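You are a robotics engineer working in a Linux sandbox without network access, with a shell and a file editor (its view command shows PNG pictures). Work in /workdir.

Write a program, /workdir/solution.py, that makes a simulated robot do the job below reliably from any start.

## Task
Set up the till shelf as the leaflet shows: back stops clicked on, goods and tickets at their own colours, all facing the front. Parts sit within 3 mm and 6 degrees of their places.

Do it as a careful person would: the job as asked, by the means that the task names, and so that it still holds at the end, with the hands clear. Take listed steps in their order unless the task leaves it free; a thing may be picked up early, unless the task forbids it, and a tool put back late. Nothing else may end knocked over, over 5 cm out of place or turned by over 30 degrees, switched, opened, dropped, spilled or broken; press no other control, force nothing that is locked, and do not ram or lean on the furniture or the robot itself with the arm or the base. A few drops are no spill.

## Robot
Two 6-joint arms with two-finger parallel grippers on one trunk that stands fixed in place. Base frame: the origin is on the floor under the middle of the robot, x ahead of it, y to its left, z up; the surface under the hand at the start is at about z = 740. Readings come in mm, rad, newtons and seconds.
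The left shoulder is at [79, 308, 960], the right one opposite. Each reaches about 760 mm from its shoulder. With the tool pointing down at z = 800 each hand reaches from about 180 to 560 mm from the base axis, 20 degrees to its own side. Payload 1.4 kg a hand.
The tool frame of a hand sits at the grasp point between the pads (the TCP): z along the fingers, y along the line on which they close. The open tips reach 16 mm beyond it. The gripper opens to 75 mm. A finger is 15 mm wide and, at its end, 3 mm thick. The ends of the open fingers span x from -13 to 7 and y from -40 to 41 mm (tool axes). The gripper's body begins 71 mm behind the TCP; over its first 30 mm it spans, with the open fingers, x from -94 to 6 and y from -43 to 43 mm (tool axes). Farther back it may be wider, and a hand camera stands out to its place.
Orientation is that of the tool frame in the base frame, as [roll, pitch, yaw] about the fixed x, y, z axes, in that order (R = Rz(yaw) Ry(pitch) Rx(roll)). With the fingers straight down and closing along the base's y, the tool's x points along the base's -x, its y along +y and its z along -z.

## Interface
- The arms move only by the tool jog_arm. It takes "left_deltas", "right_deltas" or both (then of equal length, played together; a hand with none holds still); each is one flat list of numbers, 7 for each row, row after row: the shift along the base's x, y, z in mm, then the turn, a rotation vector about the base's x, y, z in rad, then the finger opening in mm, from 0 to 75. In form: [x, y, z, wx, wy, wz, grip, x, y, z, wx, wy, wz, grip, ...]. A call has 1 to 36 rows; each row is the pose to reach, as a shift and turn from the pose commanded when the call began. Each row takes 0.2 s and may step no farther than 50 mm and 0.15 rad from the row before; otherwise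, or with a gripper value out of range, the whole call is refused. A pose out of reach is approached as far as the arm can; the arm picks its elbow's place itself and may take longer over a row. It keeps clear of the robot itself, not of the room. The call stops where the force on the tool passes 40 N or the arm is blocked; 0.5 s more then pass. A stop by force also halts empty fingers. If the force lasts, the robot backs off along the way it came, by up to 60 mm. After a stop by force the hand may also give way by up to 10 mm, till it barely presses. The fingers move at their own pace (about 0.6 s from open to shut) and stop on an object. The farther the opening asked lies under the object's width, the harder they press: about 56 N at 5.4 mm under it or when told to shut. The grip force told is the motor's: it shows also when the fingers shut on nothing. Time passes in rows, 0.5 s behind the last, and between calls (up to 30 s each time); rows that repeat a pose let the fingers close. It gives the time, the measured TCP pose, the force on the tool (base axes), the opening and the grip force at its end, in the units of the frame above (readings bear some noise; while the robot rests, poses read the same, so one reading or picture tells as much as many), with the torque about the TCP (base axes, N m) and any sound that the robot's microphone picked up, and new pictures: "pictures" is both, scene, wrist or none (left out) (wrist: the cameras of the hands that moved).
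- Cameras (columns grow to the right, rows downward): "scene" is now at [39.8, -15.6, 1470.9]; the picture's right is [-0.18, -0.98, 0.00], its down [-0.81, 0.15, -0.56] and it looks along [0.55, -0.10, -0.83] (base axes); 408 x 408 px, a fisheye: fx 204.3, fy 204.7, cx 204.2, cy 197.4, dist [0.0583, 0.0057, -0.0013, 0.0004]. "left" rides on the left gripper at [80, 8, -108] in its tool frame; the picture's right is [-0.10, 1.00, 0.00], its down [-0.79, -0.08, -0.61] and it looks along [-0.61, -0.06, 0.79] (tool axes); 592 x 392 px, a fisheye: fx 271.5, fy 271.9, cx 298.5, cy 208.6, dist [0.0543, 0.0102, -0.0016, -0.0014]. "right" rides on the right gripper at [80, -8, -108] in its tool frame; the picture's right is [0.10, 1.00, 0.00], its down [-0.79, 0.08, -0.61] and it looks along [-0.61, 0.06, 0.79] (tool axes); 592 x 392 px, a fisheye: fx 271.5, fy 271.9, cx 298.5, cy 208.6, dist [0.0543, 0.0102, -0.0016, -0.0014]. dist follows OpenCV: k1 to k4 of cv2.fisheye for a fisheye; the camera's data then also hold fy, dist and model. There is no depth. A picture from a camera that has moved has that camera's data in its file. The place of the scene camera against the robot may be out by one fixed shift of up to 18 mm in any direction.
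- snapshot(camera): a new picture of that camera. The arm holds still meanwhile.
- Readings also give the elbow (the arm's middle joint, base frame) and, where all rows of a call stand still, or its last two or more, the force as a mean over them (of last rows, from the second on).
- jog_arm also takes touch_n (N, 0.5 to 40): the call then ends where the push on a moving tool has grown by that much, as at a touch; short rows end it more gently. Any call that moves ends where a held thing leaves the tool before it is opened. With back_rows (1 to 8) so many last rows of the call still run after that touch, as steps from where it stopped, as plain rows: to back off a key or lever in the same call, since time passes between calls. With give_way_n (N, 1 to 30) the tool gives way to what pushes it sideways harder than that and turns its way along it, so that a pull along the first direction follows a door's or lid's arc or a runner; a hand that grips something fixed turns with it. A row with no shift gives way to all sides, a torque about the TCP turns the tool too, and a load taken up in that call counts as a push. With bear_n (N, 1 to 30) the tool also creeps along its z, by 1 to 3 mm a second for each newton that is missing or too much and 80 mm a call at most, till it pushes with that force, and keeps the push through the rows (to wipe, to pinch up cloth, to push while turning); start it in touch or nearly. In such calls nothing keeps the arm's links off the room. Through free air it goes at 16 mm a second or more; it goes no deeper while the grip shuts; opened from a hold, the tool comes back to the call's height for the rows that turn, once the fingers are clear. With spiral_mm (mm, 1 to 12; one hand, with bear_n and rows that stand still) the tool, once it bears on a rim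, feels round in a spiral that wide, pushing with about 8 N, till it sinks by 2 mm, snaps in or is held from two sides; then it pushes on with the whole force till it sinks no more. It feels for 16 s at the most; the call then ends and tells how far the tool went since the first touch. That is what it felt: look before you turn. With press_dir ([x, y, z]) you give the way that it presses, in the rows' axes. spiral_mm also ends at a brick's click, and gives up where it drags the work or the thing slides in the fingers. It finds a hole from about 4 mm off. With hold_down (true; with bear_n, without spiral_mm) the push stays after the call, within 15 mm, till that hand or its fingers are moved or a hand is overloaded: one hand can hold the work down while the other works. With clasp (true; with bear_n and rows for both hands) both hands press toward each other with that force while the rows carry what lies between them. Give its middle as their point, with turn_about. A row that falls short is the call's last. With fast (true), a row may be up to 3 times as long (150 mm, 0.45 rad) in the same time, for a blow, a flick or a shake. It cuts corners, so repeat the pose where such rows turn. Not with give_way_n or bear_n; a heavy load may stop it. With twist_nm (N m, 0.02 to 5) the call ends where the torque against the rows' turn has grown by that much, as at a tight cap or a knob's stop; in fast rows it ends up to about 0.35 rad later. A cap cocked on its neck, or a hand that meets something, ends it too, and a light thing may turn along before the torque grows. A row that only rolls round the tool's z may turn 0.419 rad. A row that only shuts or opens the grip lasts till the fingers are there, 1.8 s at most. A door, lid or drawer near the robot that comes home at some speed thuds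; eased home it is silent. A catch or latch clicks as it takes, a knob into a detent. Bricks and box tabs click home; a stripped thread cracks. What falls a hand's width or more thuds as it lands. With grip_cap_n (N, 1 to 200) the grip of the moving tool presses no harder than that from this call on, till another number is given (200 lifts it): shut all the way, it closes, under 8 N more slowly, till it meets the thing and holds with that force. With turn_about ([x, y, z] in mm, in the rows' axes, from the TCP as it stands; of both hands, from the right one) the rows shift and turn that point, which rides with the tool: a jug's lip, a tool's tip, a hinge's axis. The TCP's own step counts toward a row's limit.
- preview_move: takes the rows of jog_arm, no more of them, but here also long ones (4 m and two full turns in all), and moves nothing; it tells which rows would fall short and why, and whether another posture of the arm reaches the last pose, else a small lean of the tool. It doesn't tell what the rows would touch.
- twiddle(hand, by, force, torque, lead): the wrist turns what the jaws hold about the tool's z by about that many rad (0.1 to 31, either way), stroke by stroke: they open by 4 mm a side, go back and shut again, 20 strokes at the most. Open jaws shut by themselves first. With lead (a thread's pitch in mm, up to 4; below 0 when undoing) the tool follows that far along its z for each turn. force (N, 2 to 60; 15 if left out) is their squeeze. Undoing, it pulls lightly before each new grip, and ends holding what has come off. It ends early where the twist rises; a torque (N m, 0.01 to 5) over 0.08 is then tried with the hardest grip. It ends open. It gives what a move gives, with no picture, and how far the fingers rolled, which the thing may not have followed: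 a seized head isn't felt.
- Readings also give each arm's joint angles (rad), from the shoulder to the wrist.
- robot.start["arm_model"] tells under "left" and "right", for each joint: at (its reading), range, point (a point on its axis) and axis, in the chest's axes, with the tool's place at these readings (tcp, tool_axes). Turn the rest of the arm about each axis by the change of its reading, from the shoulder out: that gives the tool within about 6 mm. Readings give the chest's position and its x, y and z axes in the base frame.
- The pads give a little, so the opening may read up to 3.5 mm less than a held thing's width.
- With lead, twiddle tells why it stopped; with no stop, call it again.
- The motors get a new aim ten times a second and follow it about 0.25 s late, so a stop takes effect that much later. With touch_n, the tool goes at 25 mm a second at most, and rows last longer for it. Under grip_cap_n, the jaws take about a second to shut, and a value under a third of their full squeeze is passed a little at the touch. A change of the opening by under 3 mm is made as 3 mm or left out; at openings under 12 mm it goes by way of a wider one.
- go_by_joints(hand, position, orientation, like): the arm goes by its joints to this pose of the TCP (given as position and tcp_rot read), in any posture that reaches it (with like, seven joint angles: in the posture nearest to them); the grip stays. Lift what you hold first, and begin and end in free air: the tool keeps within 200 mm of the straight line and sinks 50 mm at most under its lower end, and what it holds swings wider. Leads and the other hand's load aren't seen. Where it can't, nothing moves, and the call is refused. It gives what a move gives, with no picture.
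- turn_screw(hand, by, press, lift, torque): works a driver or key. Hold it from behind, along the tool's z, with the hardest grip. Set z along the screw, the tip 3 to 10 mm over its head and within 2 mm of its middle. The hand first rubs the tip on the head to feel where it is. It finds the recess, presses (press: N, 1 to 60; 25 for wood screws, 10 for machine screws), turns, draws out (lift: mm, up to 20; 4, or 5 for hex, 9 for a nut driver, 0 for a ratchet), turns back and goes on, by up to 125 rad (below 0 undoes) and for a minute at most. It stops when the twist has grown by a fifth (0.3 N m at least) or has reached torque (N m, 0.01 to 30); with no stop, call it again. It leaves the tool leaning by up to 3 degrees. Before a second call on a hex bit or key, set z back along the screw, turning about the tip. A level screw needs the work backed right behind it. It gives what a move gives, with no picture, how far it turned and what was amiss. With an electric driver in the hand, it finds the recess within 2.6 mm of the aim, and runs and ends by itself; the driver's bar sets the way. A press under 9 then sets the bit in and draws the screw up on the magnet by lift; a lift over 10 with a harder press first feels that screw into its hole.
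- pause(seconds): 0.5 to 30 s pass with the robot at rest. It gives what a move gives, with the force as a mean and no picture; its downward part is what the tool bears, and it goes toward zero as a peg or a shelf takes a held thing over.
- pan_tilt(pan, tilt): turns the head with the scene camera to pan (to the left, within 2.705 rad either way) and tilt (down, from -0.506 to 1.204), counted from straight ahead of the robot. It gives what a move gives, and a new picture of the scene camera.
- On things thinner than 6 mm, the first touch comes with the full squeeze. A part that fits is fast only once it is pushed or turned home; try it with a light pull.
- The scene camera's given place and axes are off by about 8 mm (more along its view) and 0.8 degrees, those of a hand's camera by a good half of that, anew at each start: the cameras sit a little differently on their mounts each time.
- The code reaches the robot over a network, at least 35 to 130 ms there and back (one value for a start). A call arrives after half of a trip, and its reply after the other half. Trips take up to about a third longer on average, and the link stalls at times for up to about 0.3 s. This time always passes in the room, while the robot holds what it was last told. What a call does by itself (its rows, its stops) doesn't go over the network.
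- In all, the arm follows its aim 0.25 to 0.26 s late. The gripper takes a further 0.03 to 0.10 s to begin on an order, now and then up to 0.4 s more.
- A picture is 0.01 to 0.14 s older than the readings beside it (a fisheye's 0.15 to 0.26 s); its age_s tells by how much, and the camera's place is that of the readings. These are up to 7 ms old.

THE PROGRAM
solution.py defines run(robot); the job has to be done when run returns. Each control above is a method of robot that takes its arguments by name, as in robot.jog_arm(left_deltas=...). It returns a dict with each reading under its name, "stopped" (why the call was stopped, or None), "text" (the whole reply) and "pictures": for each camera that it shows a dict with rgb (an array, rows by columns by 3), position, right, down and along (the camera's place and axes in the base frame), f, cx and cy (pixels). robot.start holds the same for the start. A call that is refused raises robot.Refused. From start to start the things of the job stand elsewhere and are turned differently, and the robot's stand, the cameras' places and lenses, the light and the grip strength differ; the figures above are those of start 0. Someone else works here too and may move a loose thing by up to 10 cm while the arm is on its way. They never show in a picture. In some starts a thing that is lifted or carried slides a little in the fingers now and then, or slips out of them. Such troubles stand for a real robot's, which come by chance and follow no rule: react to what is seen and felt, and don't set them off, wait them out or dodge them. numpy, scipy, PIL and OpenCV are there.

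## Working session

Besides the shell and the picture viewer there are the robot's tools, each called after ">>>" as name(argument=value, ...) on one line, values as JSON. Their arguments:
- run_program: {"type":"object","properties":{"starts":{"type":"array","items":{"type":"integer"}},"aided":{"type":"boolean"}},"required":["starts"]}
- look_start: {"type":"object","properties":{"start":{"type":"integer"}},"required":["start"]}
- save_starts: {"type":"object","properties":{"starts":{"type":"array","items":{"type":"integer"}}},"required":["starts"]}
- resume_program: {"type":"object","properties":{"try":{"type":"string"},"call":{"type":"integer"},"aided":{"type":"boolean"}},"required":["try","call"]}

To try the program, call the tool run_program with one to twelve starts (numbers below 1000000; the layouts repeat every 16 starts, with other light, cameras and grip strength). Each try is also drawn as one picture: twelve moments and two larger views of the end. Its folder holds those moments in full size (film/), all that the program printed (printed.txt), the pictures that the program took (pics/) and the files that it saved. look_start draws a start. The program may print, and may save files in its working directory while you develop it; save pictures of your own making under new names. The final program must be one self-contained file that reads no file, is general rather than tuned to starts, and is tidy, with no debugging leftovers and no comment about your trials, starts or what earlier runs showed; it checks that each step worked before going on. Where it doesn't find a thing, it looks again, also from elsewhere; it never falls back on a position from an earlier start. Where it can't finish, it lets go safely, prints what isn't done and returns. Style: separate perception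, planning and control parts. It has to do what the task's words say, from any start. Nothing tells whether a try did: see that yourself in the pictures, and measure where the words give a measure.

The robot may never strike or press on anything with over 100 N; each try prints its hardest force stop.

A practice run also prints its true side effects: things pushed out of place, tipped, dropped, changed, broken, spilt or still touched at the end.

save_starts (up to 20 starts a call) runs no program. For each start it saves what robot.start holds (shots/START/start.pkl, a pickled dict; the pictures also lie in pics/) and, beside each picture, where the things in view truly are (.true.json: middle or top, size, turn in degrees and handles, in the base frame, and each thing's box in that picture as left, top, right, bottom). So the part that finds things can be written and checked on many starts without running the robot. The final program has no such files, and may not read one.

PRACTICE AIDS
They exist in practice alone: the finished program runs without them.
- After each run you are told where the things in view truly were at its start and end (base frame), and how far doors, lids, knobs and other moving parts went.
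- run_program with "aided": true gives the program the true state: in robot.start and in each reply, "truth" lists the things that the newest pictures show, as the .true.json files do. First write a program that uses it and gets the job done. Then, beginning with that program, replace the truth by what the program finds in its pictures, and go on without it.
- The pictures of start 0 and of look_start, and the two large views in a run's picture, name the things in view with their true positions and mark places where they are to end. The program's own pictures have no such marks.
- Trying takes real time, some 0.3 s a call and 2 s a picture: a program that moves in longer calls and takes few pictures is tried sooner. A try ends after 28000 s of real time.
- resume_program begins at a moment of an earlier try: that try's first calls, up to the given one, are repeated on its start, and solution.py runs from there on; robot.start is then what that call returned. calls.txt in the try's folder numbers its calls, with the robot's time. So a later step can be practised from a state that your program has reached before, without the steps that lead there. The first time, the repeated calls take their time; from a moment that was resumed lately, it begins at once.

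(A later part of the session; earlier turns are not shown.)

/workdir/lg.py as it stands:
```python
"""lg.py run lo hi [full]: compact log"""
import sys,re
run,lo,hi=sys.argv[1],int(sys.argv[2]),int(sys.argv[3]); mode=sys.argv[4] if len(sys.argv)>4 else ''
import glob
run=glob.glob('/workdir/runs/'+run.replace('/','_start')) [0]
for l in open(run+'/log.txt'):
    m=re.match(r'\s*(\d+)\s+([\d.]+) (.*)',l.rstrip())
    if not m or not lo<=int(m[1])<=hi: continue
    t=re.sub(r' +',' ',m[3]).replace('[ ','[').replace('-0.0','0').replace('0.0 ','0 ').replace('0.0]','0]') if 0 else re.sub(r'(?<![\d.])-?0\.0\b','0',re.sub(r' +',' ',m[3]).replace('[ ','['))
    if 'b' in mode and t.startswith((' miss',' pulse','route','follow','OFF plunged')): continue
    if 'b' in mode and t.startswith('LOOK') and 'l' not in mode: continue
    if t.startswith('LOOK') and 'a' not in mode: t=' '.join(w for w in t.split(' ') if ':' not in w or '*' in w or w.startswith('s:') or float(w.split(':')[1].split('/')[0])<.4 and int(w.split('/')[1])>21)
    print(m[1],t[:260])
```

>>> run_program(starts=[32,37,41,46,35,38], aided=true)

```text
start 32: the program ran to its end; ended at 1992 s after 1920 calls; force stops 0; side effects: ts divider1 is still touched; picture: runs/022_start32/film.png
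truly, at the start (base frame, mm): shelf divider middle [540.0, 153.0, 775.0], turned -90.0 degrees; shelf divider middle [540.0, 107.0, 775.0], turned -90.0 degrees; bubble mix bottle middle [539.0, -269.0, 801.0], turned -85.0 degrees; bubble mix bottle middle [639.0, -370.0, 801.0], turned -102.0 degrees; pink price ticket middle [585.0, 225.0, 769.0], turned -90.0 degrees; cotton bud box middle [637.0, -256.0, 799.0], turned -115.0 degrees; cotton bud box middle [435.0, -390.0, 799.0], turned -98.0 degrees; blue price ticket middle [465.0, 225.0, 769.0], turned -90.0 degrees; hand gel bottle middle [465.0, -243.0, 803.0], turned -109.0 degrees; hand gel bottle middle [540.0, -378.0, 803.0], turned -106.0 degrees; green price ticket middle [525.0, 225.0, 769.0], turned -90.0 degrees; back stop middle [443.0, 295.0, 774.0], turned -82.0 degrees; back stop middle [540.0, 312.0, 774.0], turned -81.0 degrees; back stop middle [727.0, 272.0, 774.0], turned -95.0 degrees; till shelf middle [534.0, -50.0, 774.0], turned -90.0 degrees
truly, at the end (base frame, mm): shelf divider middle [540.0, 153.0, 775.0], turned -90.0 degrees; shelf divider middle [529.0, 110.0, 803.0], turned -90.0 degrees; bubble mix bottle middle [539.0, -269.0, 801.0], turned -85.0 degrees; bubble mix bottle middle [639.0, -370.0, 801.0], turned -102.0 degrees; pink price ticket middle [585.0, 225.0, 769.0], turned -90.0 degrees; cotton bud box middle [637.0, -256.0, 799.0], turned -115.0 degrees; cotton bud box middle [435.0, -390.0, 799.0], turned -98.0 degrees; blue price ticket middle [465.0, 225.0, 769.0], turned -90.0 degrees; hand gel bottle middle [465.0, -243.0, 803.0], turned -109.0 degrees; hand gel bottle middle [540.0, -378.0, 803.0], turned -106.0 degrees; green price ticket middle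 [525.0, 225.0, 769.0], turned -90.0 degrees; back stop middle [443.0, 295.0, 774.0], turned -82.0 degrees; back stop middle [540.0, 312.0, 774.0], turned -81.0 degrees; back stop middle [727.0, 272.0, 774.0], turned -95.0 degrees; till shelf middle [534.0, -50.0, 774.0], turned -90.0 degrees; leaflet middle [843.0, -94.0, 873.0], turned -77.0 degrees
oo far in the fingers
front blue box: the divider has slid too far in the fingers
front blue box: the divider has slid too far in the fingers
front green bottle: the divider has slid too far in the fingers
front green bottle: the divider has slid too far in the fingers
front green bottle: the divider has slid too far in the fingers
front green bottle: the divider has slid too far in the fingers
front pink bottle: the divider has slid too far in the fingers
front pink bottle: the divider has slid too far in the fingers
front pink bottle: the divider has slid too far in the fingers
front pink bottle: the divider has slid too far in the fingers
blue ticket: the divider has slid too far in the fingers
blue ticket: the divider has slid too far in the fingers
blue ticket: the divider has slid too far in the fingers
blue ticket: the divider has slid too far in the fingers
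green ticket: the divider has slid too far in the fingers
green ticket: the divider has slid too far in the fingers
green ticket: the divider has slid too far in the fingers
green ticket: the divider has slid too far in the fingers
pink ticket: the divider has slid too far in the fingers
pink ticket: the divider has slid too far in the fingers
pink ticket: the divider has slid too far in the fingers
pink ticket: the divider has slid too far in the fingers
blue ticket: the divider has slid too far in the fingers
blue ticket: the divider has slid too far in the fingers
blue ticket: the divider has slid too far in the fingers
blue ticket: the divider has slid too far in the fingers
green ticket: the divider has slid too far in the fingers
green ticket: the divider has slid too far in the fingers
green ticket: the divider has slid too far in the fingers
green ticket: the divider has slid too far in the fingers
pink ticket: the divider has slid too far in the fingers
pink ticket: the divider has slid too far in the fingers
pink ticket: the divider has slid too far in the fingers
pink ticket: the divider has slid too far in the fingers
at the end: the divider has slid too far in the fingers
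at the end: the divider has slid too far in the fingers
at the end: the divider has slid too far in the fingers
Not done: right divider, left divider, back stop of the green lane, back stop of the blue lane, back stop of the pink lane, rear blue box, rear green bottle, rear pink bottle, front blue box, front green bottle, front pink bottle, blue ticket, green ticket, pink ticket
wall 5130 s, sim 1992 s, calls 1920

start 37: the program ran to its end; ended at 10169 s after 8753 calls; force stops 11, the hardest at 40 N; side effects: ts ticket0 is still touched; picture: runs/022_start37/film.png
truly, at the start (base frame, mm): shelf divider middle [490.0, 503.0, 775.0], turned -90.0 degrees; shelf divider middle [490.0, 457.0, 775.0], turned -90.0 degrees; bubble mix bottle middle [490.0, 143.0, 801.0], turned -100.0 degrees; bubble mix bottle middle [667.0, -4.0, 801.0], turned -93.0 degrees; pink price ticket middle [535.0, 575.0, 769.0], turned -90.0 degrees; cotton bud box middle [655.0, 231.0, 799.0], turned -66.0 degrees; cotton bud box middle [481.0, 22.0, 799.0], turned -69.0 degrees; blue price ticket middle [415.0, 575.0, 769.0], turned -90.0 degrees; hand gel bottle middle [305.0, 195.0, 803.0], turned -64.0 degrees; hand gel bottle middle [401.0, 116.0, 803.0], turned -103.0 degrees; green price ticket middle [475.0, 575.0, 769.0], turned -90.0 degrees; back stop middle [332.0, 690.0, 774.0], turned -115.0 degrees; back stop middle [605.0, 558.0, 774.0], turned -56.0 degrees; back stop middle [647.0, 643.0, 774.0], turned -59.0 degrees; till shelf middle [484.0, 300.0, 774.0], turned -90.0 degrees
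truly, at the end (base frame, mm): shelf divider middle [489.0, 502.0, 776.0], turned -90.0 degrees; shelf divider middle [491.0, 263.0, 791.0], turned -90.0 degrees; bubble mix bottle middle [443.0, 377.0, 825.0], turned -91.0 degrees; bubble mix bottle middle [496.0, 377.0, 825.0], turned -90.0 degrees; pink price ticket middle [519.0, 554.0, 804.0], turned -90.0 degrees; cotton bud box middle [294.0, 85.0, 758.0], turned -104.0 degrees; cotton bud box middle [463.0, 305.0, 822.0], turned -90.0 degrees; blue price ticket middle [401.0, 304.0, 773.0], turned -92.0 degrees; hand gel bottle middle [210.0, 151.0, 759.0], turned -13.0 degrees; hand gel bottle middle [475.0, 229.0, 827.0], turned -90.0 degrees; green price ticket middle [397.0, 230.0, 769.0], turned -90.0 degrees; back stop middle [532.0, 377.0, 798.0], turned -89.0 degrees; till shelf middle [486.0, 300.0, 774.0], turned -90.0 degrees; leaflet middle [824.0, 280.0, 873.0], turned -89.0 degrees
 divider has gone down beside its place
left divider: the divider does not go in
left divider: the divider does not go in
left divider: the divider does not go in
left divider: the divider does not go in
back stop of the green lane: the divider does not go in
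back stop of the green lane: the divider does not go in
back stop of the green lane: the divider has gone down beside its place
front blue box: the blue box has slid too far in the fingers
front blue box: the left arm is held up
front blue box: the left arm was stopped: stopped in row 16 (left hand): the held thing left the tool; the commanded pose is now the measured one
front blue box: the blue box is not where it was
front green bottle: the green bottle is not where it was
front green bottle: no green bottle is to be found
front green bottle: no green bottle is to be found
front green bottle: no green bottle is to be found
front blue box: the blue box is not where it was
front blue box: the blue box is not where it was
front blue box: the blue box is not where it was
front blue box: no blue box is to be found
front green bottle: no green bottle is to be found
front green bottle: no green bottle is to be found
front green bottle: no green bottle is to be found
front green bottle: no green bottle is to be found
blue ticket: the left arm was stopped: stopped in row 3 (left hand): the force on the tool passed its limit at 40 N (the readings are from after the stop); the commanded pose is now the measured one
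blue ticket: the left arm was stopped: stopped in row 3 (left hand): the force on the tool passed its limit at 40 N (the readings are from after the stop); the commanded pose is now the measured one
green ticket: the green ticket does not go in
green ticket: the green ticket does not go in
green ticket: the green ticket does not go in
pink ticket: the pink ticket does not go in
pink ticket: the pink ticket does not go in
pink ticket: the fingers missed the pink ticket
pink ticket: the pink ticket does not go in
pink ticket: the pink ticket has gone down beside its place
pink ticket: the pink ticket does not go in
pink ticket: the pink ticket does not go in
pink ticket: the pink ticket has gone down beside its place
at the end: the pink ticket has gone down beside its place
at the end: the pink ticket has gone down beside its place
at the end: the pink ticket has slid too far in the fingers
Not done: left divider, front blue box, front green bottle, pink ticket
wall 18844 s, sim 10169 s, calls 8753

start 41: the program ran to its end; ended at 1242 s after 1160 calls; force stops 0; side effects: ts divider0 is still touched; picture: runs/022_start41/film.png
truly, at the start (base frame, mm): shelf divider middle [540.0, 153.0, 775.0], turned -90.0 degrees; shelf divider middle [540.0, 107.0, 775.0], turned -90.0 degrees; bubble mix bottle middle [562.0, -242.0, 801.0], turned -106.0 degrees; bubble mix bottle middle [747.0, -284.0, 801.0], turned -100.0 degrees; pink price ticket middle [585.0, 225.0, 769.0], turned -90.0 degrees; cotton bud box middle [709.0, -181.0, 799.0], turned -89.0 degrees; cotton bud box middle [405.0, -376.0, 799.0], turned -69.0 degrees; blue price ticket middle [465.0, 225.0, 769.0], turned -90.0 degrees; hand gel bottle middle [431.0,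 -244.0, 803.0], turned -80.0 degrees; hand gel bottle middle [538.0, -337.0, 803.0], turned -71.0 degrees; green price ticket middle [525.0, 225.0, 769.0], turned -90.0 degrees; back stop middle [474.0, 364.0, 774.0], turned -112.0 degrees; back stop middle [524.0, 324.0, 774.0], turned -77.0 degrees; back stop middle [723.0, 198.0, 774.0], turned -84.0 degrees; till shelf middle [534.0, -50.0, 774.0], turned -90.0 degrees
truly, at the end (base frame, mm): shelf divider middle [529.0, 144.0, 818.0], turned -90.0 degrees; shelf divider middle [540.0, -85.0, 791.0], turned -90.0 degrees; bubble mix bottle middle [562.0, -242.0, 801.0], turned -106.0 degrees; bubble mix bottle middle [747.0, -284.0, 801.0], turned -100.0 degrees; pink price ticket middle [585.0, 225.0, 769.0], turned -90.0 degrees; cotton bud box middle [709.0, -181.0, 799.0], turned -89.0 degrees; cotton bud box middle [405.0, -376.0, 799.0], turned -69.0 degrees; blue price ticket middle [465.0, 225.0, 769.0], turned -90.0 degrees; hand gel bottle middle [431.0, -244.0, 803.0], turned -80.0 degrees; hand gel bottle middle [538.0, -337.0, 803.0], turned -71.0 degrees; green price ticket middle [525.0, 225.0, 769.0], turned -90.0 degrees; back stop middle [524.0, 324.0, 774.0], turned -77.0 degrees; back stop middle [723.0, 198.0, 774.0], turned -84.0 degrees; till shelf middle [534.0, -50.0, 774.0], turned -90.0 degrees; leaflet middle [864.0, -24.0, 873.0], turned -93.0 degrees
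ider has slid too far in the fingers
front blue box: the divider has slid too far in the fingers
front blue box: the divider has slid too far in the fingers
front green bottle: the divider has slid too far in the fingers
front green bottle: the divider has slid too far in the fingers
front green bottle: the divider has slid too far in the fingers
front green bottle: the divider has slid too far in the fingers
front pink bottle: the divider has slid too far in the fingers
front pink bottle: the divider has slid too far in the fingers
front pink bottle: the divider has slid too far in the fingers
front pink bottle: the divider has slid too far in the fingers
blue ticket: the divider has slid too far in the fingers
blue ticket: the divider has slid too far in the fingers
blue ticket: the divider has slid too far in the fingers
blue ticket: the divider has slid too far in the fingers
green ticket: the divider has slid too far in the fingers
green ticket: the divider has slid too far in the fingers
green ticket: the divider has slid too far in the fingers
green ticket: the divider has slid too far in the fingers
pink ticket: the divider has slid too far in the fingers
pink ticket: the divider has slid too far in the fingers
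pink ticket: the divider has slid too far in the fingers
pink ticket: the divider has slid too far in the fingers
blue ticket: the divider has slid too far in the fingers
blue ticket: the divider has slid too far in the fingers
blue ticket: the divider has slid too far in the fingers
blue ticket: the divider has slid too far in the fingers
green ticket: the divider has slid too far in the fingers
green ticket: the divider has slid too far in the fingers
green ticket: the divider has slid too far in the fingers
green ticket: the divider has slid too far in the fingers
pink ticket: the divider has slid too far in the fingers
pink ticket: the divider has slid too far in the fingers
pink ticket: the divider has slid too far in the fingers
pink ticket: the divider has slid too far in the fingers
at the end: the divider has slid too far in the fingers
at the end: the divider has slid too far in the fingers
at the end: the divider has slid too far in the fingers
Not done: left divider, back stop of the green lane, back stop of the blue lane, back stop of the pink lane, rear blue box, rear green bottle, rear pink bottle, front blue box, front green bottle, front pink bottle, blue ticket, green ticket, pink ticket
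wall 3639 s, sim 1242 s, calls 1160

start 46: the program ran to its end; ended at 710 s after 478 calls; force stops 0; side effects: none; picture: runs/022_start46/film.png
truly, at the start (base frame, mm): shelf divider middle [540.0, 103.0, 775.0], turned -90.0 degrees; shelf divider middle [540.0, 57.0, 775.0], turned -90.0 degrees; bubble mix bottle middle [566.0, -305.0, 801.0], turned -105.0 degrees; bubble mix bottle middle [703.0, -393.0, 801.0], turned -103.0 degrees; pink price ticket middle [585.0, 175.0, 769.0], turned -90.0 degrees; cotton bud box middle [685.0, -215.0, 799.0], turned -125.0 degrees; cotton bud box middle [385.0, -402.0, 799.0], turned -85.0 degrees; blue price ticket middle [465.0, 175.0, 769.0], turned -90.0 degrees; hand gel bottle middle [431.0, -265.0, 803.0], turned -128.0 degrees; hand gel bottle middle [548.0, -446.0, 803.0], turned -118.0 degrees; green price ticket middle [525.0, 175.0, 769.0], turned -90.0 degrees; back stop middle [441.0, 268.0, 774.0], turned -61.0 degrees; back stop middle [505.0, 255.0, 774.0], turned -72.0 degrees; back stop middle [625.0, 241.0, 774.0], turned -129.0 degrees; till shelf middle [534.0, -100.0, 774.0], turned -90.0 degrees
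truly, at the end (base frame, mm): shelf divider middle [540.0, -51.0, 791.0], turned -90.0 degrees; shelf divider middle [539.0, -135.0, 791.0], turned -90.0 degrees; bubble mix bottle middle [491.0, -24.0, 825.0], turned -90.0 degrees; bubble mix bottle middle [543.0, -22.0, 825.0], turned -90.0 degrees; pink price ticket middle [447.0, -23.0, 769.0], turned -90.0 degrees; cotton bud box middle [522.0, -95.0, 823.0], turned -90.0 degrees; cotton bud box middle [484.0, -94.0, 823.0], turned -89.0 degrees; blue price ticket middle [447.0, -93.0, 769.0], turned -90.0 degrees; hand gel bottle middle [485.0, -170.0, 827.0], turned -90.0 degrees; hand gel bottle middle [526.0, -170.0, 827.0], turned -91.0 degrees; green price ticket middle [449.0, -170.0, 769.0], turned -90.0 degrees
The shelf is set up.
wall 1651 s, sim 710 s, calls 478

start 35: the program ran to its end; ended at 1121 s after 889 calls; force stops 0; side effects: none; picture: runs/022_start35/film.png
truly, at the start (base frame, mm): shelf divider middle [540.0, 153.0, 775.0], turned -90.0 degrees; shelf divider middle [540.0, 107.0, 775.0], turned -90.0 degrees; bubble mix bottle middle [544.0, -267.0, 801.0], turned -92.0 degrees; bubble mix bottle middle [699.0, -362.0, 801.0], turned -96.0 degrees; pink price ticket middle [585.0, 225.0, 769.0], turned -90.0 degrees; cotton bud box middle [646.0, -242.0, 799.0], turned -88.0 degrees; cotton bud box middle [441.0, -332.0, 799.0], turned -103.0 degrees; blue price ticket middle [465.0, 225.0, 769.0], turned -90.0 degrees; hand gel bottle middle [437.0, -227.0, 803.0], turned -80.0 degrees; hand gel bottle middle [568.0, -348.0, 803.0], turned -113.0 degrees; green price ticket middle [525.0, 225.0, 769.0], turned -90.0 degrees; back stop middle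 [468.0, 316.0, 774.0], turned -81.0 degrees; back stop middle [413.0, 235.0, 774.0], turned -107.0 degrees; back stop middle [553.0, 365.0, 774.0], turned -68.0 degrees; till shelf middle [534.0, -50.0, 774.0], turned -90.0 degrees
truly, at the end (base frame, mm): shelf divider middle [540.0, 153.0, 775.0], turned -90.0 degrees; shelf divider middle [505.0, 75.0, 762.0], turned -90.0 degrees; bubble mix bottle middle [543.0, 27.0, 825.0], turned -91.0 degrees; bubble mix bottle middle [491.0, 26.0, 825.0], turned -90.0 degrees; pink price ticket middle [447.0, 27.0, 769.0], turned -90.0 degrees; cotton bud box middle [646.0, -242.0, 799.0], turned -88.0 degrees; cotton bud box middle [483.0, -51.0, 823.0], turned -90.0 degrees; blue price ticket middle [449.0, -43.0, 769.0], turned -90.0 degrees; hand gel bottle middle [486.0, -122.0, 827.0], turned -90.0 degrees; hand gel bottle middle [568.0, -348.0, 803.0], turned -113.0 degrees; green price ticket middle [525.0, 225.0, 769.0], turned -90.0 degrees; back stop middle [468.0, 316.0, 774.0], turned -81.0 degrees; back stop middle [413.0, 235.0, 774.0], turned -107.0 degrees; back stop middle [553.0, 365.0, 774.0], turned -68.0 degrees
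f the pink lane: the divider has slid too far in the fingers
back stop of the pink lane: the divider has slid too far in the fingers
back stop of the pink lane: the divider has slid too far in the fingers
rear blue box: the divider has slid too far in the fingers
rear blue box: the divider has slid too far in the fingers
rear blue box: the divider has slid too far in the fingers
rear blue box: the divider has slid too far in the fingers
rear green bottle: the divider has slid too far in the fingers
rear green bottle: the divider has slid too far in the fingers
rear green bottle: the divider has slid too far in the fingers
rear green bottle: the divider has slid too far in the fingers
rear pink bottle: the divider has slid too far in the fingers
rear pink bottle: the divider has slid too far in the fingers
rear pink bottle: the divider has slid too far in the fingers
rear pink bottle: the divider has slid too far in the fingers
rear blue box: the divider has slid too far in the fingers
rear blue box: the divider has slid too far in the fingers
rear blue box: the divider has slid too far in the fingers
rear blue box: the divider has slid too far in the fingers
rear green bottle: the divider has slid too far in the fingers
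rear green bottle: the divider has slid too far in the fingers
rear green bottle: the divider has slid too far in the fingers
rear green bottle: the divider has slid too far in the fingers
rear pink bottle: the divider has slid too far in the fingers
rear pink bottle: the right arm was stopped: stopped in row 1 (right hand): the held thing left the tool; the commanded pose is now the measured one
rear pink bottle: the pink bottle has not stayed in its place
front blue box: the fingers missed the blue box
front blue box: the fingers missed the blue box
front green bottle: the fingers missed the green bottle
green ticket: the green ticket cannot be brought there
green ticket: the green ticket cannot be brought there
green ticket: the green ticket cannot be brought there
green ticket: the green ticket cannot be brought there
green ticket: the green ticket cannot be brought there
green ticket: the green ticket cannot be brought there
green ticket: the green ticket cannot be brought there
green ticket: the green ticket cannot be brought there
Not done: right divider, left divider, back stop of the green lane, back stop of the blue lane, back stop of the pink lane, rear blue box, rear green bottle, green ticket
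wall 2623 s, sim 1121 s, calls 889

start 38: the program ran to its end; ended at 2860 s after 2004 calls; force stops 0; side effects: ts goods11 is still touched; picture: runs/022_start38/film.png
truly, at the start (base frame, mm): shelf divider middle [490.0, 503.0, 775.0], turned -90.0 degrees; shelf divider middle [490.0, 457.0, 775.0], turned -90.0 degrees; bubble mix bottle middle [490.0, 137.0, 801.0], turned -86.0 degrees; bubble mix bottle middle [680.0, 10.0, 801.0], turned -80.0 degrees; pink price ticket middle [535.0, 575.0, 769.0], turned -90.0 degrees; cotton bud box middle [593.0, 100.0, 799.0], turned -80.0 degrees; cotton bud box middle [296.0, 85.0, 799.0], turned -101.0 degrees; blue price ticket middle [415.0, 575.0, 769.0], turned -90.0 degrees; hand gel bottle middle [387.0, 107.0, 803.0], turned -96.0 degrees; hand gel bottle middle [524.0, 35.0, 803.0], turned -96.0 degrees; green price ticket middle [475.0, 575.0, 769.0], turned -90.0 degrees; back stop middle [354.0, 675.0, 774.0], turned -73.0 degrees; back stop middle [604.0, 584.0, 774.0], turned -87.0 degrees; back stop middle [567.0, 706.0, 774.0], turned -98.0 degrees
truly, at the end (base frame, mm): shelf divider middle [490.0, 349.0, 791.0], turned -90.0 degrees; shelf divider middle [490.0, 264.0, 791.0], turned -90.0 degrees; bubble mix bottle middle [492.0, 377.0, 825.0], turned -92.0 degrees; bubble mix bottle middle [680.0, 10.0, 801.0], turned -80.0 degrees; pink price ticket middle [535.0, 575.0, 769.0], turned -90.0 degrees; cotton bud box middle [467.0, 308.0, 823.0], turned -91.0 degrees; cotton bud box middle [357.0, -16.0, 809.0], turned -90.0 degrees; blue price ticket middle [415.0, 575.0, 769.0], turned -90.0 degrees; hand gel bottle middle [474.0, 230.0, 827.0],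 turned -89.0 degrees; hand gel bottle middle [524.0, 35.0, 803.0], turned -96.0 degrees; green price ticket middle [475.0, 575.0, 769.0], turned -90.0 degrees; back stop middle [507.0, 230.0, 798.0], turned -91.0 degrees; till shelf middle [484.0, 300.0, 774.0], turned -90.0 degrees
r than a row can; nothing moved
front blue box: row 1 steps farther than a row can; nothing moved
front green bottle: row 1 steps farther than a row can; nothing moved
front green bottle: row 1 steps farther than a row can; nothing moved
front green bottle: row 1 steps farther than a row can; nothing moved
front green bottle: row 1 steps farther than a row can; nothing moved
front pink bottle: row 1 steps farther than a row can; nothing moved
front pink bottle: row 1 steps farther than a row can; nothing moved
front pink bottle: row 1 steps farther than a row can; nothing moved
front pink bottle: row 1 steps farther than a row can; nothing moved
blue ticket: row 1 steps farther than a row can; nothing moved
blue ticket: row 1 steps farther than a row can; nothing moved
blue ticket: row 1 steps farther than a row can; nothing moved
blue ticket: row 1 steps farther than a row can; nothing moved
green ticket: row 1 steps farther than a row can; nothing moved
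green ticket: row 1 steps farther than a row can; nothing moved
green ticket: row 1 steps farther than a row can; nothing moved
green ticket: row 1 steps farther than a row can; nothing moved
pink ticket: row 1 steps farther than a row can; nothing moved
pink ticket: row 1 steps farther than a row can; nothing moved
pink ticket: row 1 steps farther than a row can; nothing moved
pink ticket: row 1 steps farther than a row can; nothing moved
blue ticket: row 1 steps farther than a row can; nothing moved
blue ticket: row 1 steps farther than a row can; nothing moved
blue ticket: row 1 steps farther than a row can; nothing moved
blue ticket: row 1 steps farther than a row can; nothing moved
green ticket: row 1 steps farther than a row can; nothing moved
green ticket: row 1 steps farther than a row can; nothing moved
green ticket: row 1 steps farther than a row can; nothing moved
green ticket: row 1 steps farther than a row can; nothing moved
pink ticket: row 1 steps farther than a row can; nothing moved
pink ticket: row 1 steps farther than a row can; nothing moved
pink ticket: row 1 steps farther than a row can; nothing moved
pink ticket: row 1 steps farther than a row can; nothing moved
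at the end: row 1 steps farther than a row can; nothing moved
at the end: row 1 steps farther than a row can; nothing moved
at the end: row 1 steps farther than a row can; nothing moved
Not done: front blue box, front green bottle, front pink bottle, blue ticket, green ticket, pink ticket
wall 6091 s, sim 2856 s, calls 2004
```

```bash
cd /workdir; for s in 32 41 35; do echo == $s; grep -n "SETBACK\|RETRY" runs/022_start$s/log.txt | head -3 | cut -c1-150; done; python lg.py 022/32 0 40 l | cut -c1-230
```

```text
== 32
34:  23   33.3 RETRY the divider does not sit right
60:  37   48.4 RETRY the divider does not sit right
84:  50   61.7 RETRY the divider does not sit right
== 41
65:  47   63.8 RETRY the divider does not sit right
103:  67   86.2 RETRY the divider does not sit right
131:  82  102.1 RETRY the divider does not sit right
== 35
45:  29   41.2 SETBACK the divider has not stayed in its place
87:  50   71.6 RETRY the divider has gone down beside its place
105:  60   82.0 RETRY the divider does not sit right
5 survey [548.3 -44.8] 0.2 [('divider', 548, 112), ('divider', 548, 158), ('blue ticket', 472, 230), ('green ticket', 532, 230), ('pink ticket', 592, 230), ('green bottle', 474, -236), ('green bottle', 550, -366), ('pink bottle', 
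5 PLAN divider [548.0 112.0 748.0] yaw 0 -> right divider [548.0 -80.0] left tilt 45 yaw 0 cost 9.7
5 route left [[450, 24, 965]]
6 follow l 18 rows, short [1 -3 -4 -2 12 5] [-1 1 -1 -1 -1 -1] mm [2.6 1.7 2.4] open 75.0
7 LOOK l tool [11.1 9.0 1.6] [1.8 1.0 -1.5] s:0.77/469
7 PLAN divider [548.0 112.0 748.0] yaw 0 -> right divider [548.0 -80.0] left tilt 40 yaw 0 cost 7.5
7 route left [[494, 112, 851]]
8 follow l 10 rows, short [0 -7 7 -16 7 -2] [1 -1 1 -1 1 -1] mm [1.8 0 2.6] open 25.9
9 LOOK l tool [-3.0 1.5 -5.3] [0.7 0.8 -0.4] s:0.71/483 d*:0.71/52 col 0.59 T err [-0.5 -0.1 0.5] yaw 0/0 tilt 0/0
9 PLAN divider [548.0 112.0 748.0] yaw 0 -> right divider [548.0 -80.0] left tilt 40 yaw 0 cost 7.5
10 follow l 5 rows, short [-2 7 -7 -3 2 -5] [1 1 -1 -1 -1 1] mm [1.5 -1.7 -0.8] open 25.9
11 LOOK l tool [0.8 0 0.7] [0.1 -0.1 0.1] s:0.56/384 d*:0.67/56 col 0.51 T err [-0.4 -0.2 0.5] yaw 0/0 tilt 0/0
11  miss [0.4 -0.9 -0.7 -0.1 0 0.1]
12 grip 0 -> 2.0 N 56.2 None
13 follow l 3 rows, short [0 0 -4 17 1 -1] [0 -1 -1 1 0 0] mm [-2.1 1.0 -0.7] open 2.0
13 route left [[522, 111, 900], [521, -80, 847]]
14 follow l 12 rows, short [-1 1 2 1 9 -2] [-1 1 -1 1 1 -1] mm [-0.2 1.1 -1.1] open 2.0
15 LOOK l tool [0.6 3.3 -2.8] [0.3 0.1 -0.1] grip [-0.5 -0.2 -0.2] [-0.1 0.2 -0.2] s:0.79/710 d*:0.84/76 col 0.90 T err [-0.1 -0.2 2.3] yaw -1/0 tilt 1/2
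15  miss [4.2 -6.0 -3.0 0.1 -0.3 1.2]
16  pulse [0 18 0 -18 -3 -15] -> [1 20 0 -20 -1 -19]
16  miss [-1.3 -0.9 0.3 0.5 -0.4 -0.6]
17  pulse [0 0 0 0 -6 4] -> [0 1 -2 1 -9 7]
17  miss [0.1 0.6 0.4 0.5 -0.6 0.5]
18 LOOK l tool [-0.7 -0.4 -0.9] [0.1 0 -0.1] grip [0 0.3 -0.1] [0.1 0.1 0.2] s:0.77/721 pb:0.28/32 d*:0.73/58 col 0.89 T err [0.1 0.1 2.1] yaw -0/0 tilt 1/3
18  miss [0.9 0.9 0.8 0.4 -0.6 0.2]
18 OFF lined right divider [0 -1.3 20.8] [-0.8 1.0 -0.1] T err [0.1 0.1 2.1] yaw -0/0 tilt 1/3
19  pulse [0 14 0 0 0 0] -> [0 11 5 -5 1 1]
19 OFF plunged right divider [-1.3 0.5 13.3] [-0.3 1.4 -0.1]
20 LOOK l tool [0.6 -0.3 1.6] [-0.2 -0.1 0] grip [0.1 -0.3 0.1] [-0.1 -0.1 -0.2] s:0.76/730 pb:0.36/28 d*:0.87/73 col 0.93 T err [0.6 0 2.4] yaw -0/0 tilt 1/3
20 OFF seen right divider [-0.5 -0.2 15.1] [-0.5 1.2 -0.3] T err [0.6 0 2.4] yaw -0/0 tilt 1/3
21 follow l 3 rows, short [-1 5 12 -13 2 1] [-1 1 1 -1 1 0] mm [-1.0 0.9 -5.9] open 2.0
23 LOOK l tool [0.8 0.7 -0.4] [0.1 0 0.1] grip [0.3 0.4 0] [0.1 -0.1 0.2] s:0.74/756 d*:0.79/40 col 0.92 T err [0.3 0.1 1.9] yaw 0/0 tilt 0/2
23 OFF seated right divider [1.7 0 4.6] [-0.1 -0.2 0.3] T err [0.3 0.1 1.9] yaw 0/0 tilt 0/2
23 RETRY the divider does not sit right
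24 follow l 3 rows, short [-2 -6 -2 11 -1 -2] [0 -1 -1 1 0 0] mm [-1.5 -0.1 3.3] open 2.0
24 route left [[521, -80, 847]]
25 follow l 1 rows, short [-3 -12 9 -4 -2 2] [-1 -1 1 1 -1 0] mm [-1.3 -1.5 4.2] open 2.0
26 LOOK l tool [-1.1 -0.2 -1.4] [0.1 0.2 0] grip [-0.4 -0.4 -0.1] [-0.1 0.1 -0.2] s:0.78/692 d*:0.77/62 col 0.89 T err [0.4 0.2 2.4] yaw 0/0 tilt 1/2
26  miss [3.6 -4.5 -1.7 -0.1 -0.3 -0.1]
27  pulse [0 11 0 -17 -3 0] -> [1 14 2 -17 0 1]
27  miss [-0.4 -1.6 0.8 -0.1 -0.3 -0.1]
28  pulse [0 -5 0 0 -5 -4] -> [1 1 -3 2 -10 -3]
28  miss [0.4 0.5 0.9 0.1 -0.5 0]
29 LOOK l tool [-0.8 -0.9 0] [-0.1 0 -0.1] grip [0 0.3 -0.1] [0.1 0.1 0.2] s:0.77/749 pb:0.30/31 d*:0.74/61 col 0.89 T err [0.5 0.5 1.6] yaw 0/0 tilt 1/2
29  miss [1.5 1.4 0.9 0.1 -0.6 -0.2]
30  pulse [0 0 0 -2 6 6] -> [-1 -1 2 -2 4 10]
30  miss [1.5 0.5 0.8 -0.2 -0.5 0.6]
31  pulse [0 0 0 -3 5 -3] -> [0 0 -1 0 3 -1]
31  miss [0.9 0.3 0.7 -0.1 -0.4 0.3]
32 LOOK l tool [0.7 0.6 0] [0 0 0] grip [0 -0.2 0.1] [0 0 -0.1] s:0.77/706 pb:0.29/31 d*:0.89/76 col 0.92 T err [0.6 0.4 2.4] yaw -0/0 tilt 1/2
32  miss [-0.1 -0.2 0.7 -0.1 -0.3 0.5]
32 OFF lined right divider [0.7 -0.5 21.1] [0.3 0.5 -0.2] T err [0.6 0.4 2.4] yaw -0/0 tilt 1/2
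33  pulse [0 15 0 0 0 0] -> [0 15 1 -6 0 1]
33 OFF plunged right divider [-0.2 0.8 12.7] [0.7 0.9 -0.3]
34 LOOK l tool [0.3 -0.2 1.7] [-0.1 -0.1 0] grip [0.5 -0.1 0.2] [-0.1 -0.3 -0.1] s:0.73/696 d*:0.83/43 col 0.92 T err [0.6 0 2.0] yaw -0/0 tilt 1/3
34 OFF seen right divider [0.7 0.3 14.7] [0.5 0.5 -0.3] T err [0.6 0 2.0] yaw -0/0 tilt 1/3
35 follow l 3 rows, short [2 -2 21 -14 -13 -1] [0 0 1 -1 1 -1] mm [-2.0 0.9 -5.2] open 2.0
37 LOOK l tool [0.8 0.7 -0.2] [0.1 -0.1 0.1] grip [0 0.4 -0.1] [0.2 0.1 0.2] s:0.72/750 d*:0.79/39 col 0.93 T err [0.2 0.8 2.3] yaw 0/0 tilt 1/2
37 OFF seated right divider [1.9 0.1 4.0] [0.7 -0.6 0.3] T err [0.2 0.8 2.3] yaw 0/0 tilt 1/2
37 RETRY the divider does not sit right
38 follow l 3 rows, short [0 -4 -6 13 0 -3] [0 -1 -1 1 0 0] mm [-0.8 0.4 3.0] open 2.0
38 route left [[521, -80, 847]]
39 follow l 1 rows, short [1 -9 -16 4 -5 -3] [1 -1 1 0 -1 -1] mm [2.8 -3.5 10.0] open 2.0
40 LOOK l tool [-1.6 -1.1 -1.6] [0 0.2 -0.1] grip [-0.8 -0.3 -0.3] [-0.1 0.3 -0.1] s:0.76/696 pb:0.34/29 d*:0.77/76 col 0.90 T err [0.2 0.6 2.1] yaw -0/0 tilt 2/3
40  miss [9.6 -5.0 0.4 -0.6 -0.7 0.5]
```

```bash
cd /workdir && python lg.py 022/35 9 100 bl | cut -c1-200 | head -70
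```

```text
9 LOOK l tool [-3.9 1.6 0.5] [0.7 -0.1 -0.1] s:0.78/477 d*:0.99/55 col 0.86 T err [-0.5 -0.3 0.5] yaw -0/0 tilt 0/0
9 PLAN divider [538.0 113.0 748.0] yaw 0 -> right divider [539.0 -78.0] left tilt 45 yaw 0 cost 9.8
11 LOOK l tool [-0.2 0.3 0] [0 0 0.1] s:0.69/316 d*:0.83/53 col 0.94 T err [-0.5 -0.5 0.5] yaw 0/0 tilt 0/0
13 grip 0 -> 2.0 N 59.8 None
16 LOOK l tool [0.2 2.5 -2.9] [0.1 0.1 0] grip [-0.2 -0.1 0] [0 0.4 0] s:0.81/653 d*:0.66/67 col 0.72 T err [-0.3 -0.2 0.2] yaw -0/0 tilt 1/0
19 LOOK l tool [-0.4 -1.1 0.3] [0 0 -0.1] grip [0.3 0.2 0] [0 -0.2 0.1] s:0.79/766 d*:0.66/79 col 0.73 T err [-0.4 0.4 0.2] yaw 0/0 tilt 2/1
19 OFF lined right divider [0.7 -1.4 22.9] [-1.5 0.6 0] T err [-0.4 0.4 0.2] yaw 0/0 tilt 2/1
21 LOOK l tool [0.3 0.2 -0.1] [0 0 0] grip [-0.2 -0.2 0] [-0.1 -0.1 -0.1] s:0.73/705 d*:0.70/56 col 0.85 T err [-0.4 0.2 0.2] yaw -0/0 tilt 1/1
21 OFF seen right divider [-0.5 0.7 12.9] [-0.9 1.0 0] T err [-0.4 0.2 0.2] yaw -0/0 tilt 1/1
24 LOOK l tool [1.9 1.9 -0.4] [0 0 0.2] grip [0 0.2 -0.1] [0.1 -0.2 0.1] s:0.72/784 d*:0.59/59 col 0.90 T err [-0.7 0.6 -0.3] yaw -0/0 tilt 1/1
24 OFF seated right divider [-0.4 0.2 0.4] [-0.9 0.1 -0.1] T err [-0.7 0.6 -0.3] yaw -0/0 tilt 1/1
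25 grip 18.0 -> 18.0 N 0 None
27 SOUGHT divider [5.9 -0.6 -3.9] [-0.1 0.3 -0.1] support 0.58 -> 0.76
27 LOOK l tool [-0.8 -0.3 0.4] [0 0 0] s:0.81/593 d*:0.76/55 col 0.74 T err [5.2 -0.6 -3.7] yaw -0/0 tilt 1/0
27 OFF left right divider [5.3 -0.9 -4.0] [-0.5 0.8 -0.3] T err [5.2 -0.6 -3.7] yaw -0/0 tilt 1/0
29 LOOK l tool [-1.6 -1.9 1.6] [-0.3 0.1 0.1] s:0.91/537 d*:0.86/28 col 0.97 T err [3.3 -2.0 -4.2] yaw 1/0 tilt 0/0
29 OFF again right divider [3.6 -2.1 -4.5] [-0.2 0.3 1.0] T err [3.3 -2.0 -4.2] yaw 1/0 tilt 0/0
29 SETBACK the divider has not stayed in its place
29 PLAN divider [542.0 -80.0 759.0] yaw 1 -> right divider [539.0 -78.0] right tilt 20 yaw 0 cost 9.5
32 LOOK r tool [-1.8 0.4 -2.1] [-1.4 3.1 -3.3] s:0.83/501
32 PLAN divider [541.0 -78.0 760.0] yaw -0 -> right divider [539.0 -78.0] right tilt 20 yaw 0 cost 3.5
34 LOOK r tool [0.5 1.4 -0.2] [0.1 -0.2 0.1] s:0.83/737 d*:0.84/91 col 0.91 T err [2.1 0.7 -2.8] yaw -0/0 tilt 2/0
34 PLAN divider [542.0 -77.0 761.0] yaw 0 -> right divider [539.0 -78.0] right tilt 20 yaw 0 cost 3.5
36 SOUGHT divider [6.4 -0.1 -2.6] [-0.5 -0.3 -0.2] support 0.62 -> 0.88
36 LOOK r tool [-0.1 1.3 -0.1] [0 0.1 0.2] s:0.76/840 d*:0.89/72 col 0.63 T err [8.4 0.9 -4.5] yaw -0/0 tilt 2/0
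38 grip 0 -> 2.0 N 60.0 None
41 LOOK r tool [0.3 -1.0 -0.4] [-0.1 0 -0.2] grip [-1.5 0.1 -0.5] [0.2 1.5 -0.6] s:0.81/817 d*:0.64/61 col 0.63 T err [8.1 0.4 -6.6] yaw -1/0 tilt 2/2
45 LOOK r tool [-0.2 -0.7 -0.1] [0 0.1 0] grip [0.7 -0.1 0.3] [-0.1 -0.9 -0.1] s:0.77/828 d*:0.84/45 col 0.62 T err [8.4 0.7 -5.8] yaw -0/1 tilt 0/1
48 LOOK r tool [0.3 0.2 0.1] [0 -0.1 0] grip [-0.4 0.2 -0.1] [0.1 0.5 0.1] s:0.79/868 d*:0.81/73 col 0.63 T err [8.7 1.0 -6.0] yaw 0/1 tilt 0/1
48 OFF lined right divider [1.0 1.2 22.7] [0.3 0.2 0.1] T err [8.7 1.0 -6.0] yaw 0/1 tilt 0/1
50 LOOK r tool [0.4 0.6 1.2] [0 -0.2 0] grip [0.6 -0.3 0.2] [-0.3 -0.5 -0.1] s:0.74/863 d*:0.46/64 col 0.62 T err [8.4 0.1 -5.7] yaw 0/1 tilt 1/2
50 OFF seen right divider [-2.7 -1.2 9.0] [-0.6 1.0 0] T err [8.4 0.1 -5.7] yaw 0/1 tilt 1/2
50 RETRY the divider has gone down beside its place
53 LOOK r tool [-0.8 0.2 -1.7] [-0.1 0.2 0] grip [-0.2 0.1 -0.1] [0.2 0 0] s:0.79/817 d*:0.46/70 col 0.61 T err [9.1 0.7 -6.0] yaw 0/1 tilt 1/2
55 LOOK r tool [0.2 0.2 0.8] [0.1 -0.1 0] grip [-0.1 0.2 0] [0.1 0.1 0.1] s:0.79/876 d*:0.76/73 col 0.63 T err [8.8 0.2 -6.0] yaw 0/1 tilt 0/2
55 OFF lined right divider [1.1 1.3 21.7] [0.1 0.3 0.1] T err [8.8 0.2 -6.0] yaw 0/1 tilt 0/2
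57 LOOK r tool [0.5 -0.1 1.1] [0 -0.1 0] grip [-0.1 -0.3 0] [-0.3 0.5 -0.1] s:0.75/859 d*:0.47/64 col 0.61 T err [9.0 0.5 -6.5] yaw 0/1 tilt 2/3
57 OFF seen right divider [-2.5 -0.8 11.2] [-0.7 1.8 0] T err [9.0 0.5 -6.5] yaw 0/1 tilt 2/3
60 LOOK r tool [-0.2 0.9 -0.5] [0 0 0.1] grip [0.4 0 0.1] [0 -0.6 0] s:0.76/876 d*:0.47/64 col 0.63 T err [9.5 0.3 -5.7] yaw 0/1 tilt 0/1
60 OFF seated right divider [-1.9 -0.6 11.0] [0.2 -0.4 0.1] T err [9.5 0.3 -5.7] yaw 0/1 tilt 0/1
60 RETRY the divider does not sit right
63 LOOK r tool [-0.4 -0.3 -0.4] [0 0.1 0] grip [-0.5 0.3 -0.3] [0.5 0.3 0] s:0.84/802 d*:0.90/42 col 0.63 T err [8.5 0.1 -6.0] yaw 0/1 tilt 1/1
66 LOOK r tool [0.4 -1.3 -0.6] [0 0.1 -0.1] grip [0.3 -0.2 0.2] [-0.3 -0.2 0] s:0.78/823 d*:0.85/41 col 0.61 T err [8.6 -0.1 -6.1] yaw -0/1 tilt 0/2
68 LOOK r tool [0.4 0 0.3] [0 -0.1 0] grip [0 0 0] [0 -0.1 0] s:0.77/845 d*:0.66/54 col 0.62 T err [8.4 0.3 -6.1] yaw -0/1 tilt 0/2
68 OFF lined right divider [1.8 0.2 22.6] [-0.2 0.1 -0.1] T err [8.4 0.3 -6.1] yaw -0/1 tilt 0/2
70 LOOK r tool [0.3 -0.1 0.8] [0 -0.1 0] grip [0.2 -0.1 0.1] [-0.2 0 0] s:0.74/869 d*:0.50/62 col 0.62 T err [8.8 0.4 -6.5] yaw -0/1 tilt 2/3
70 OFF seen right divider [-2.5 -2.1 8.2] [-1.1 1.5 -0.1] T err [8.8 0.4 -6.5] yaw -0/1 tilt 2/3
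73 LOOK r tool [-0.4 0.9 0.2] [0 0 0.1] grip [0 0 0] [0 0 0] s:0.76/872 d*:0.51/65 col 0.63 T err [8.5 0.7 -6.0] yaw 0/1 tilt 1/2
73 OFF seated right divider [-2.2 -1.5 9.7] [-0.4 0.3 0.1] T err [8.5 0.7 -6.0] yaw 0/1 tilt 1/2
73 RETRY the divider does not sit right
74 SETBACK the divider does not sit right
76 SOUGHT divider [-5.0 0.2 -3.9] [-0.5 1.8 0.7] support 0.70 -> 0.88
76 LOOK r tool [-3.3 -2.9 -2.8] [-0.3 0.2 0] grip [-6.2 0.4 -4.2] [-0.4 2.8 0.8] s:0.79/673 d*:0.91/76 col 0.95 T err [4.4 1.0 -9.7] yaw 1/1 tilt 3/1
76 RETRY the divider has slid too far in the fingers
79 LOOK r tool [0.2 -0.5 -0.9] [0 0.1 0] grip [0.1 0 0] [0 -0.2 0] s:0.81/676 d*:0.88/79 col 0.96 T err [4.7 0.4 -9.4] yaw -0/0 tilt 1/0
79 RETRY the divider has slid too far in the fingers
82 LOOK r tool [0 0.1 0.3] [0 0 0] grip [0.1 0 0] [0 -0.2 0] s:0.79/668 d*:0.86/79 col 0.96 T err [4.3 1.2 -10.1] yaw -0/0 tilt 1/0
82 RETRY the divider has slid too far in the fingers
83 SETBACK the divider has slid too far in the fingers
85 LOOK r tool [1.7 2.0 5.0] [0.5 -0.5 0] grip [0 0 0] [0 0.1 0] s:0.81/674 d*:0.89/75 col 0.97 T err [6.8 3.5 -3.6] yaw -0/0 tilt 1/1
85 RETRY the divider has slid too far in the fingers
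88 LOOK r tool [-1.9 -2.0 -5.0] [-0.5 0.5 0] grip [-0.1 0 0] [0 0.2 0] s:0.78/670 d*:0.93/79 col 0.96 T err [4.4 0.7 -10.1] yaw 0/0 tilt 1/0
88 RETRY the divider has slid too far in the fingers
91 LOOK r tool [0.7 0.7 1.8] [0.2 -0.2 0] grip [0 0 0] [0 -0.1 0] s:0.80/680 d*:0.92/76 col 0.97 T err [4.7 1.9 -7.7] yaw -0/0 tilt 1/0
91 RETRY the divider has slid too far in the fingers
92 SETBACK the divider has slid too far in the fingers
94 LOOK r tool [-0.1 -1.2 -1.5] [-0.1 0.2 0] grip [0.1 0 0] [0 -0.2 0] s:0.81/674 d*:0.92/75 col 0.96 T err [4.9 0.2 -10.2] yaw -0/0 tilt 1/0
94 RETRY the divider has slid too far in the fingers
97 LOOK r tool [-0.2 -0.1 -0.2] [-0.1 0 0] grip [-0.2 0 -0.1] [0 0.4 0] s:0.80/672 d*:0.93/76 col 0.96 T err [4.3 0.8 -10.3] yaw 0/0 tilt 1/1
97 RETRY the divider has slid too far in the fingers
```

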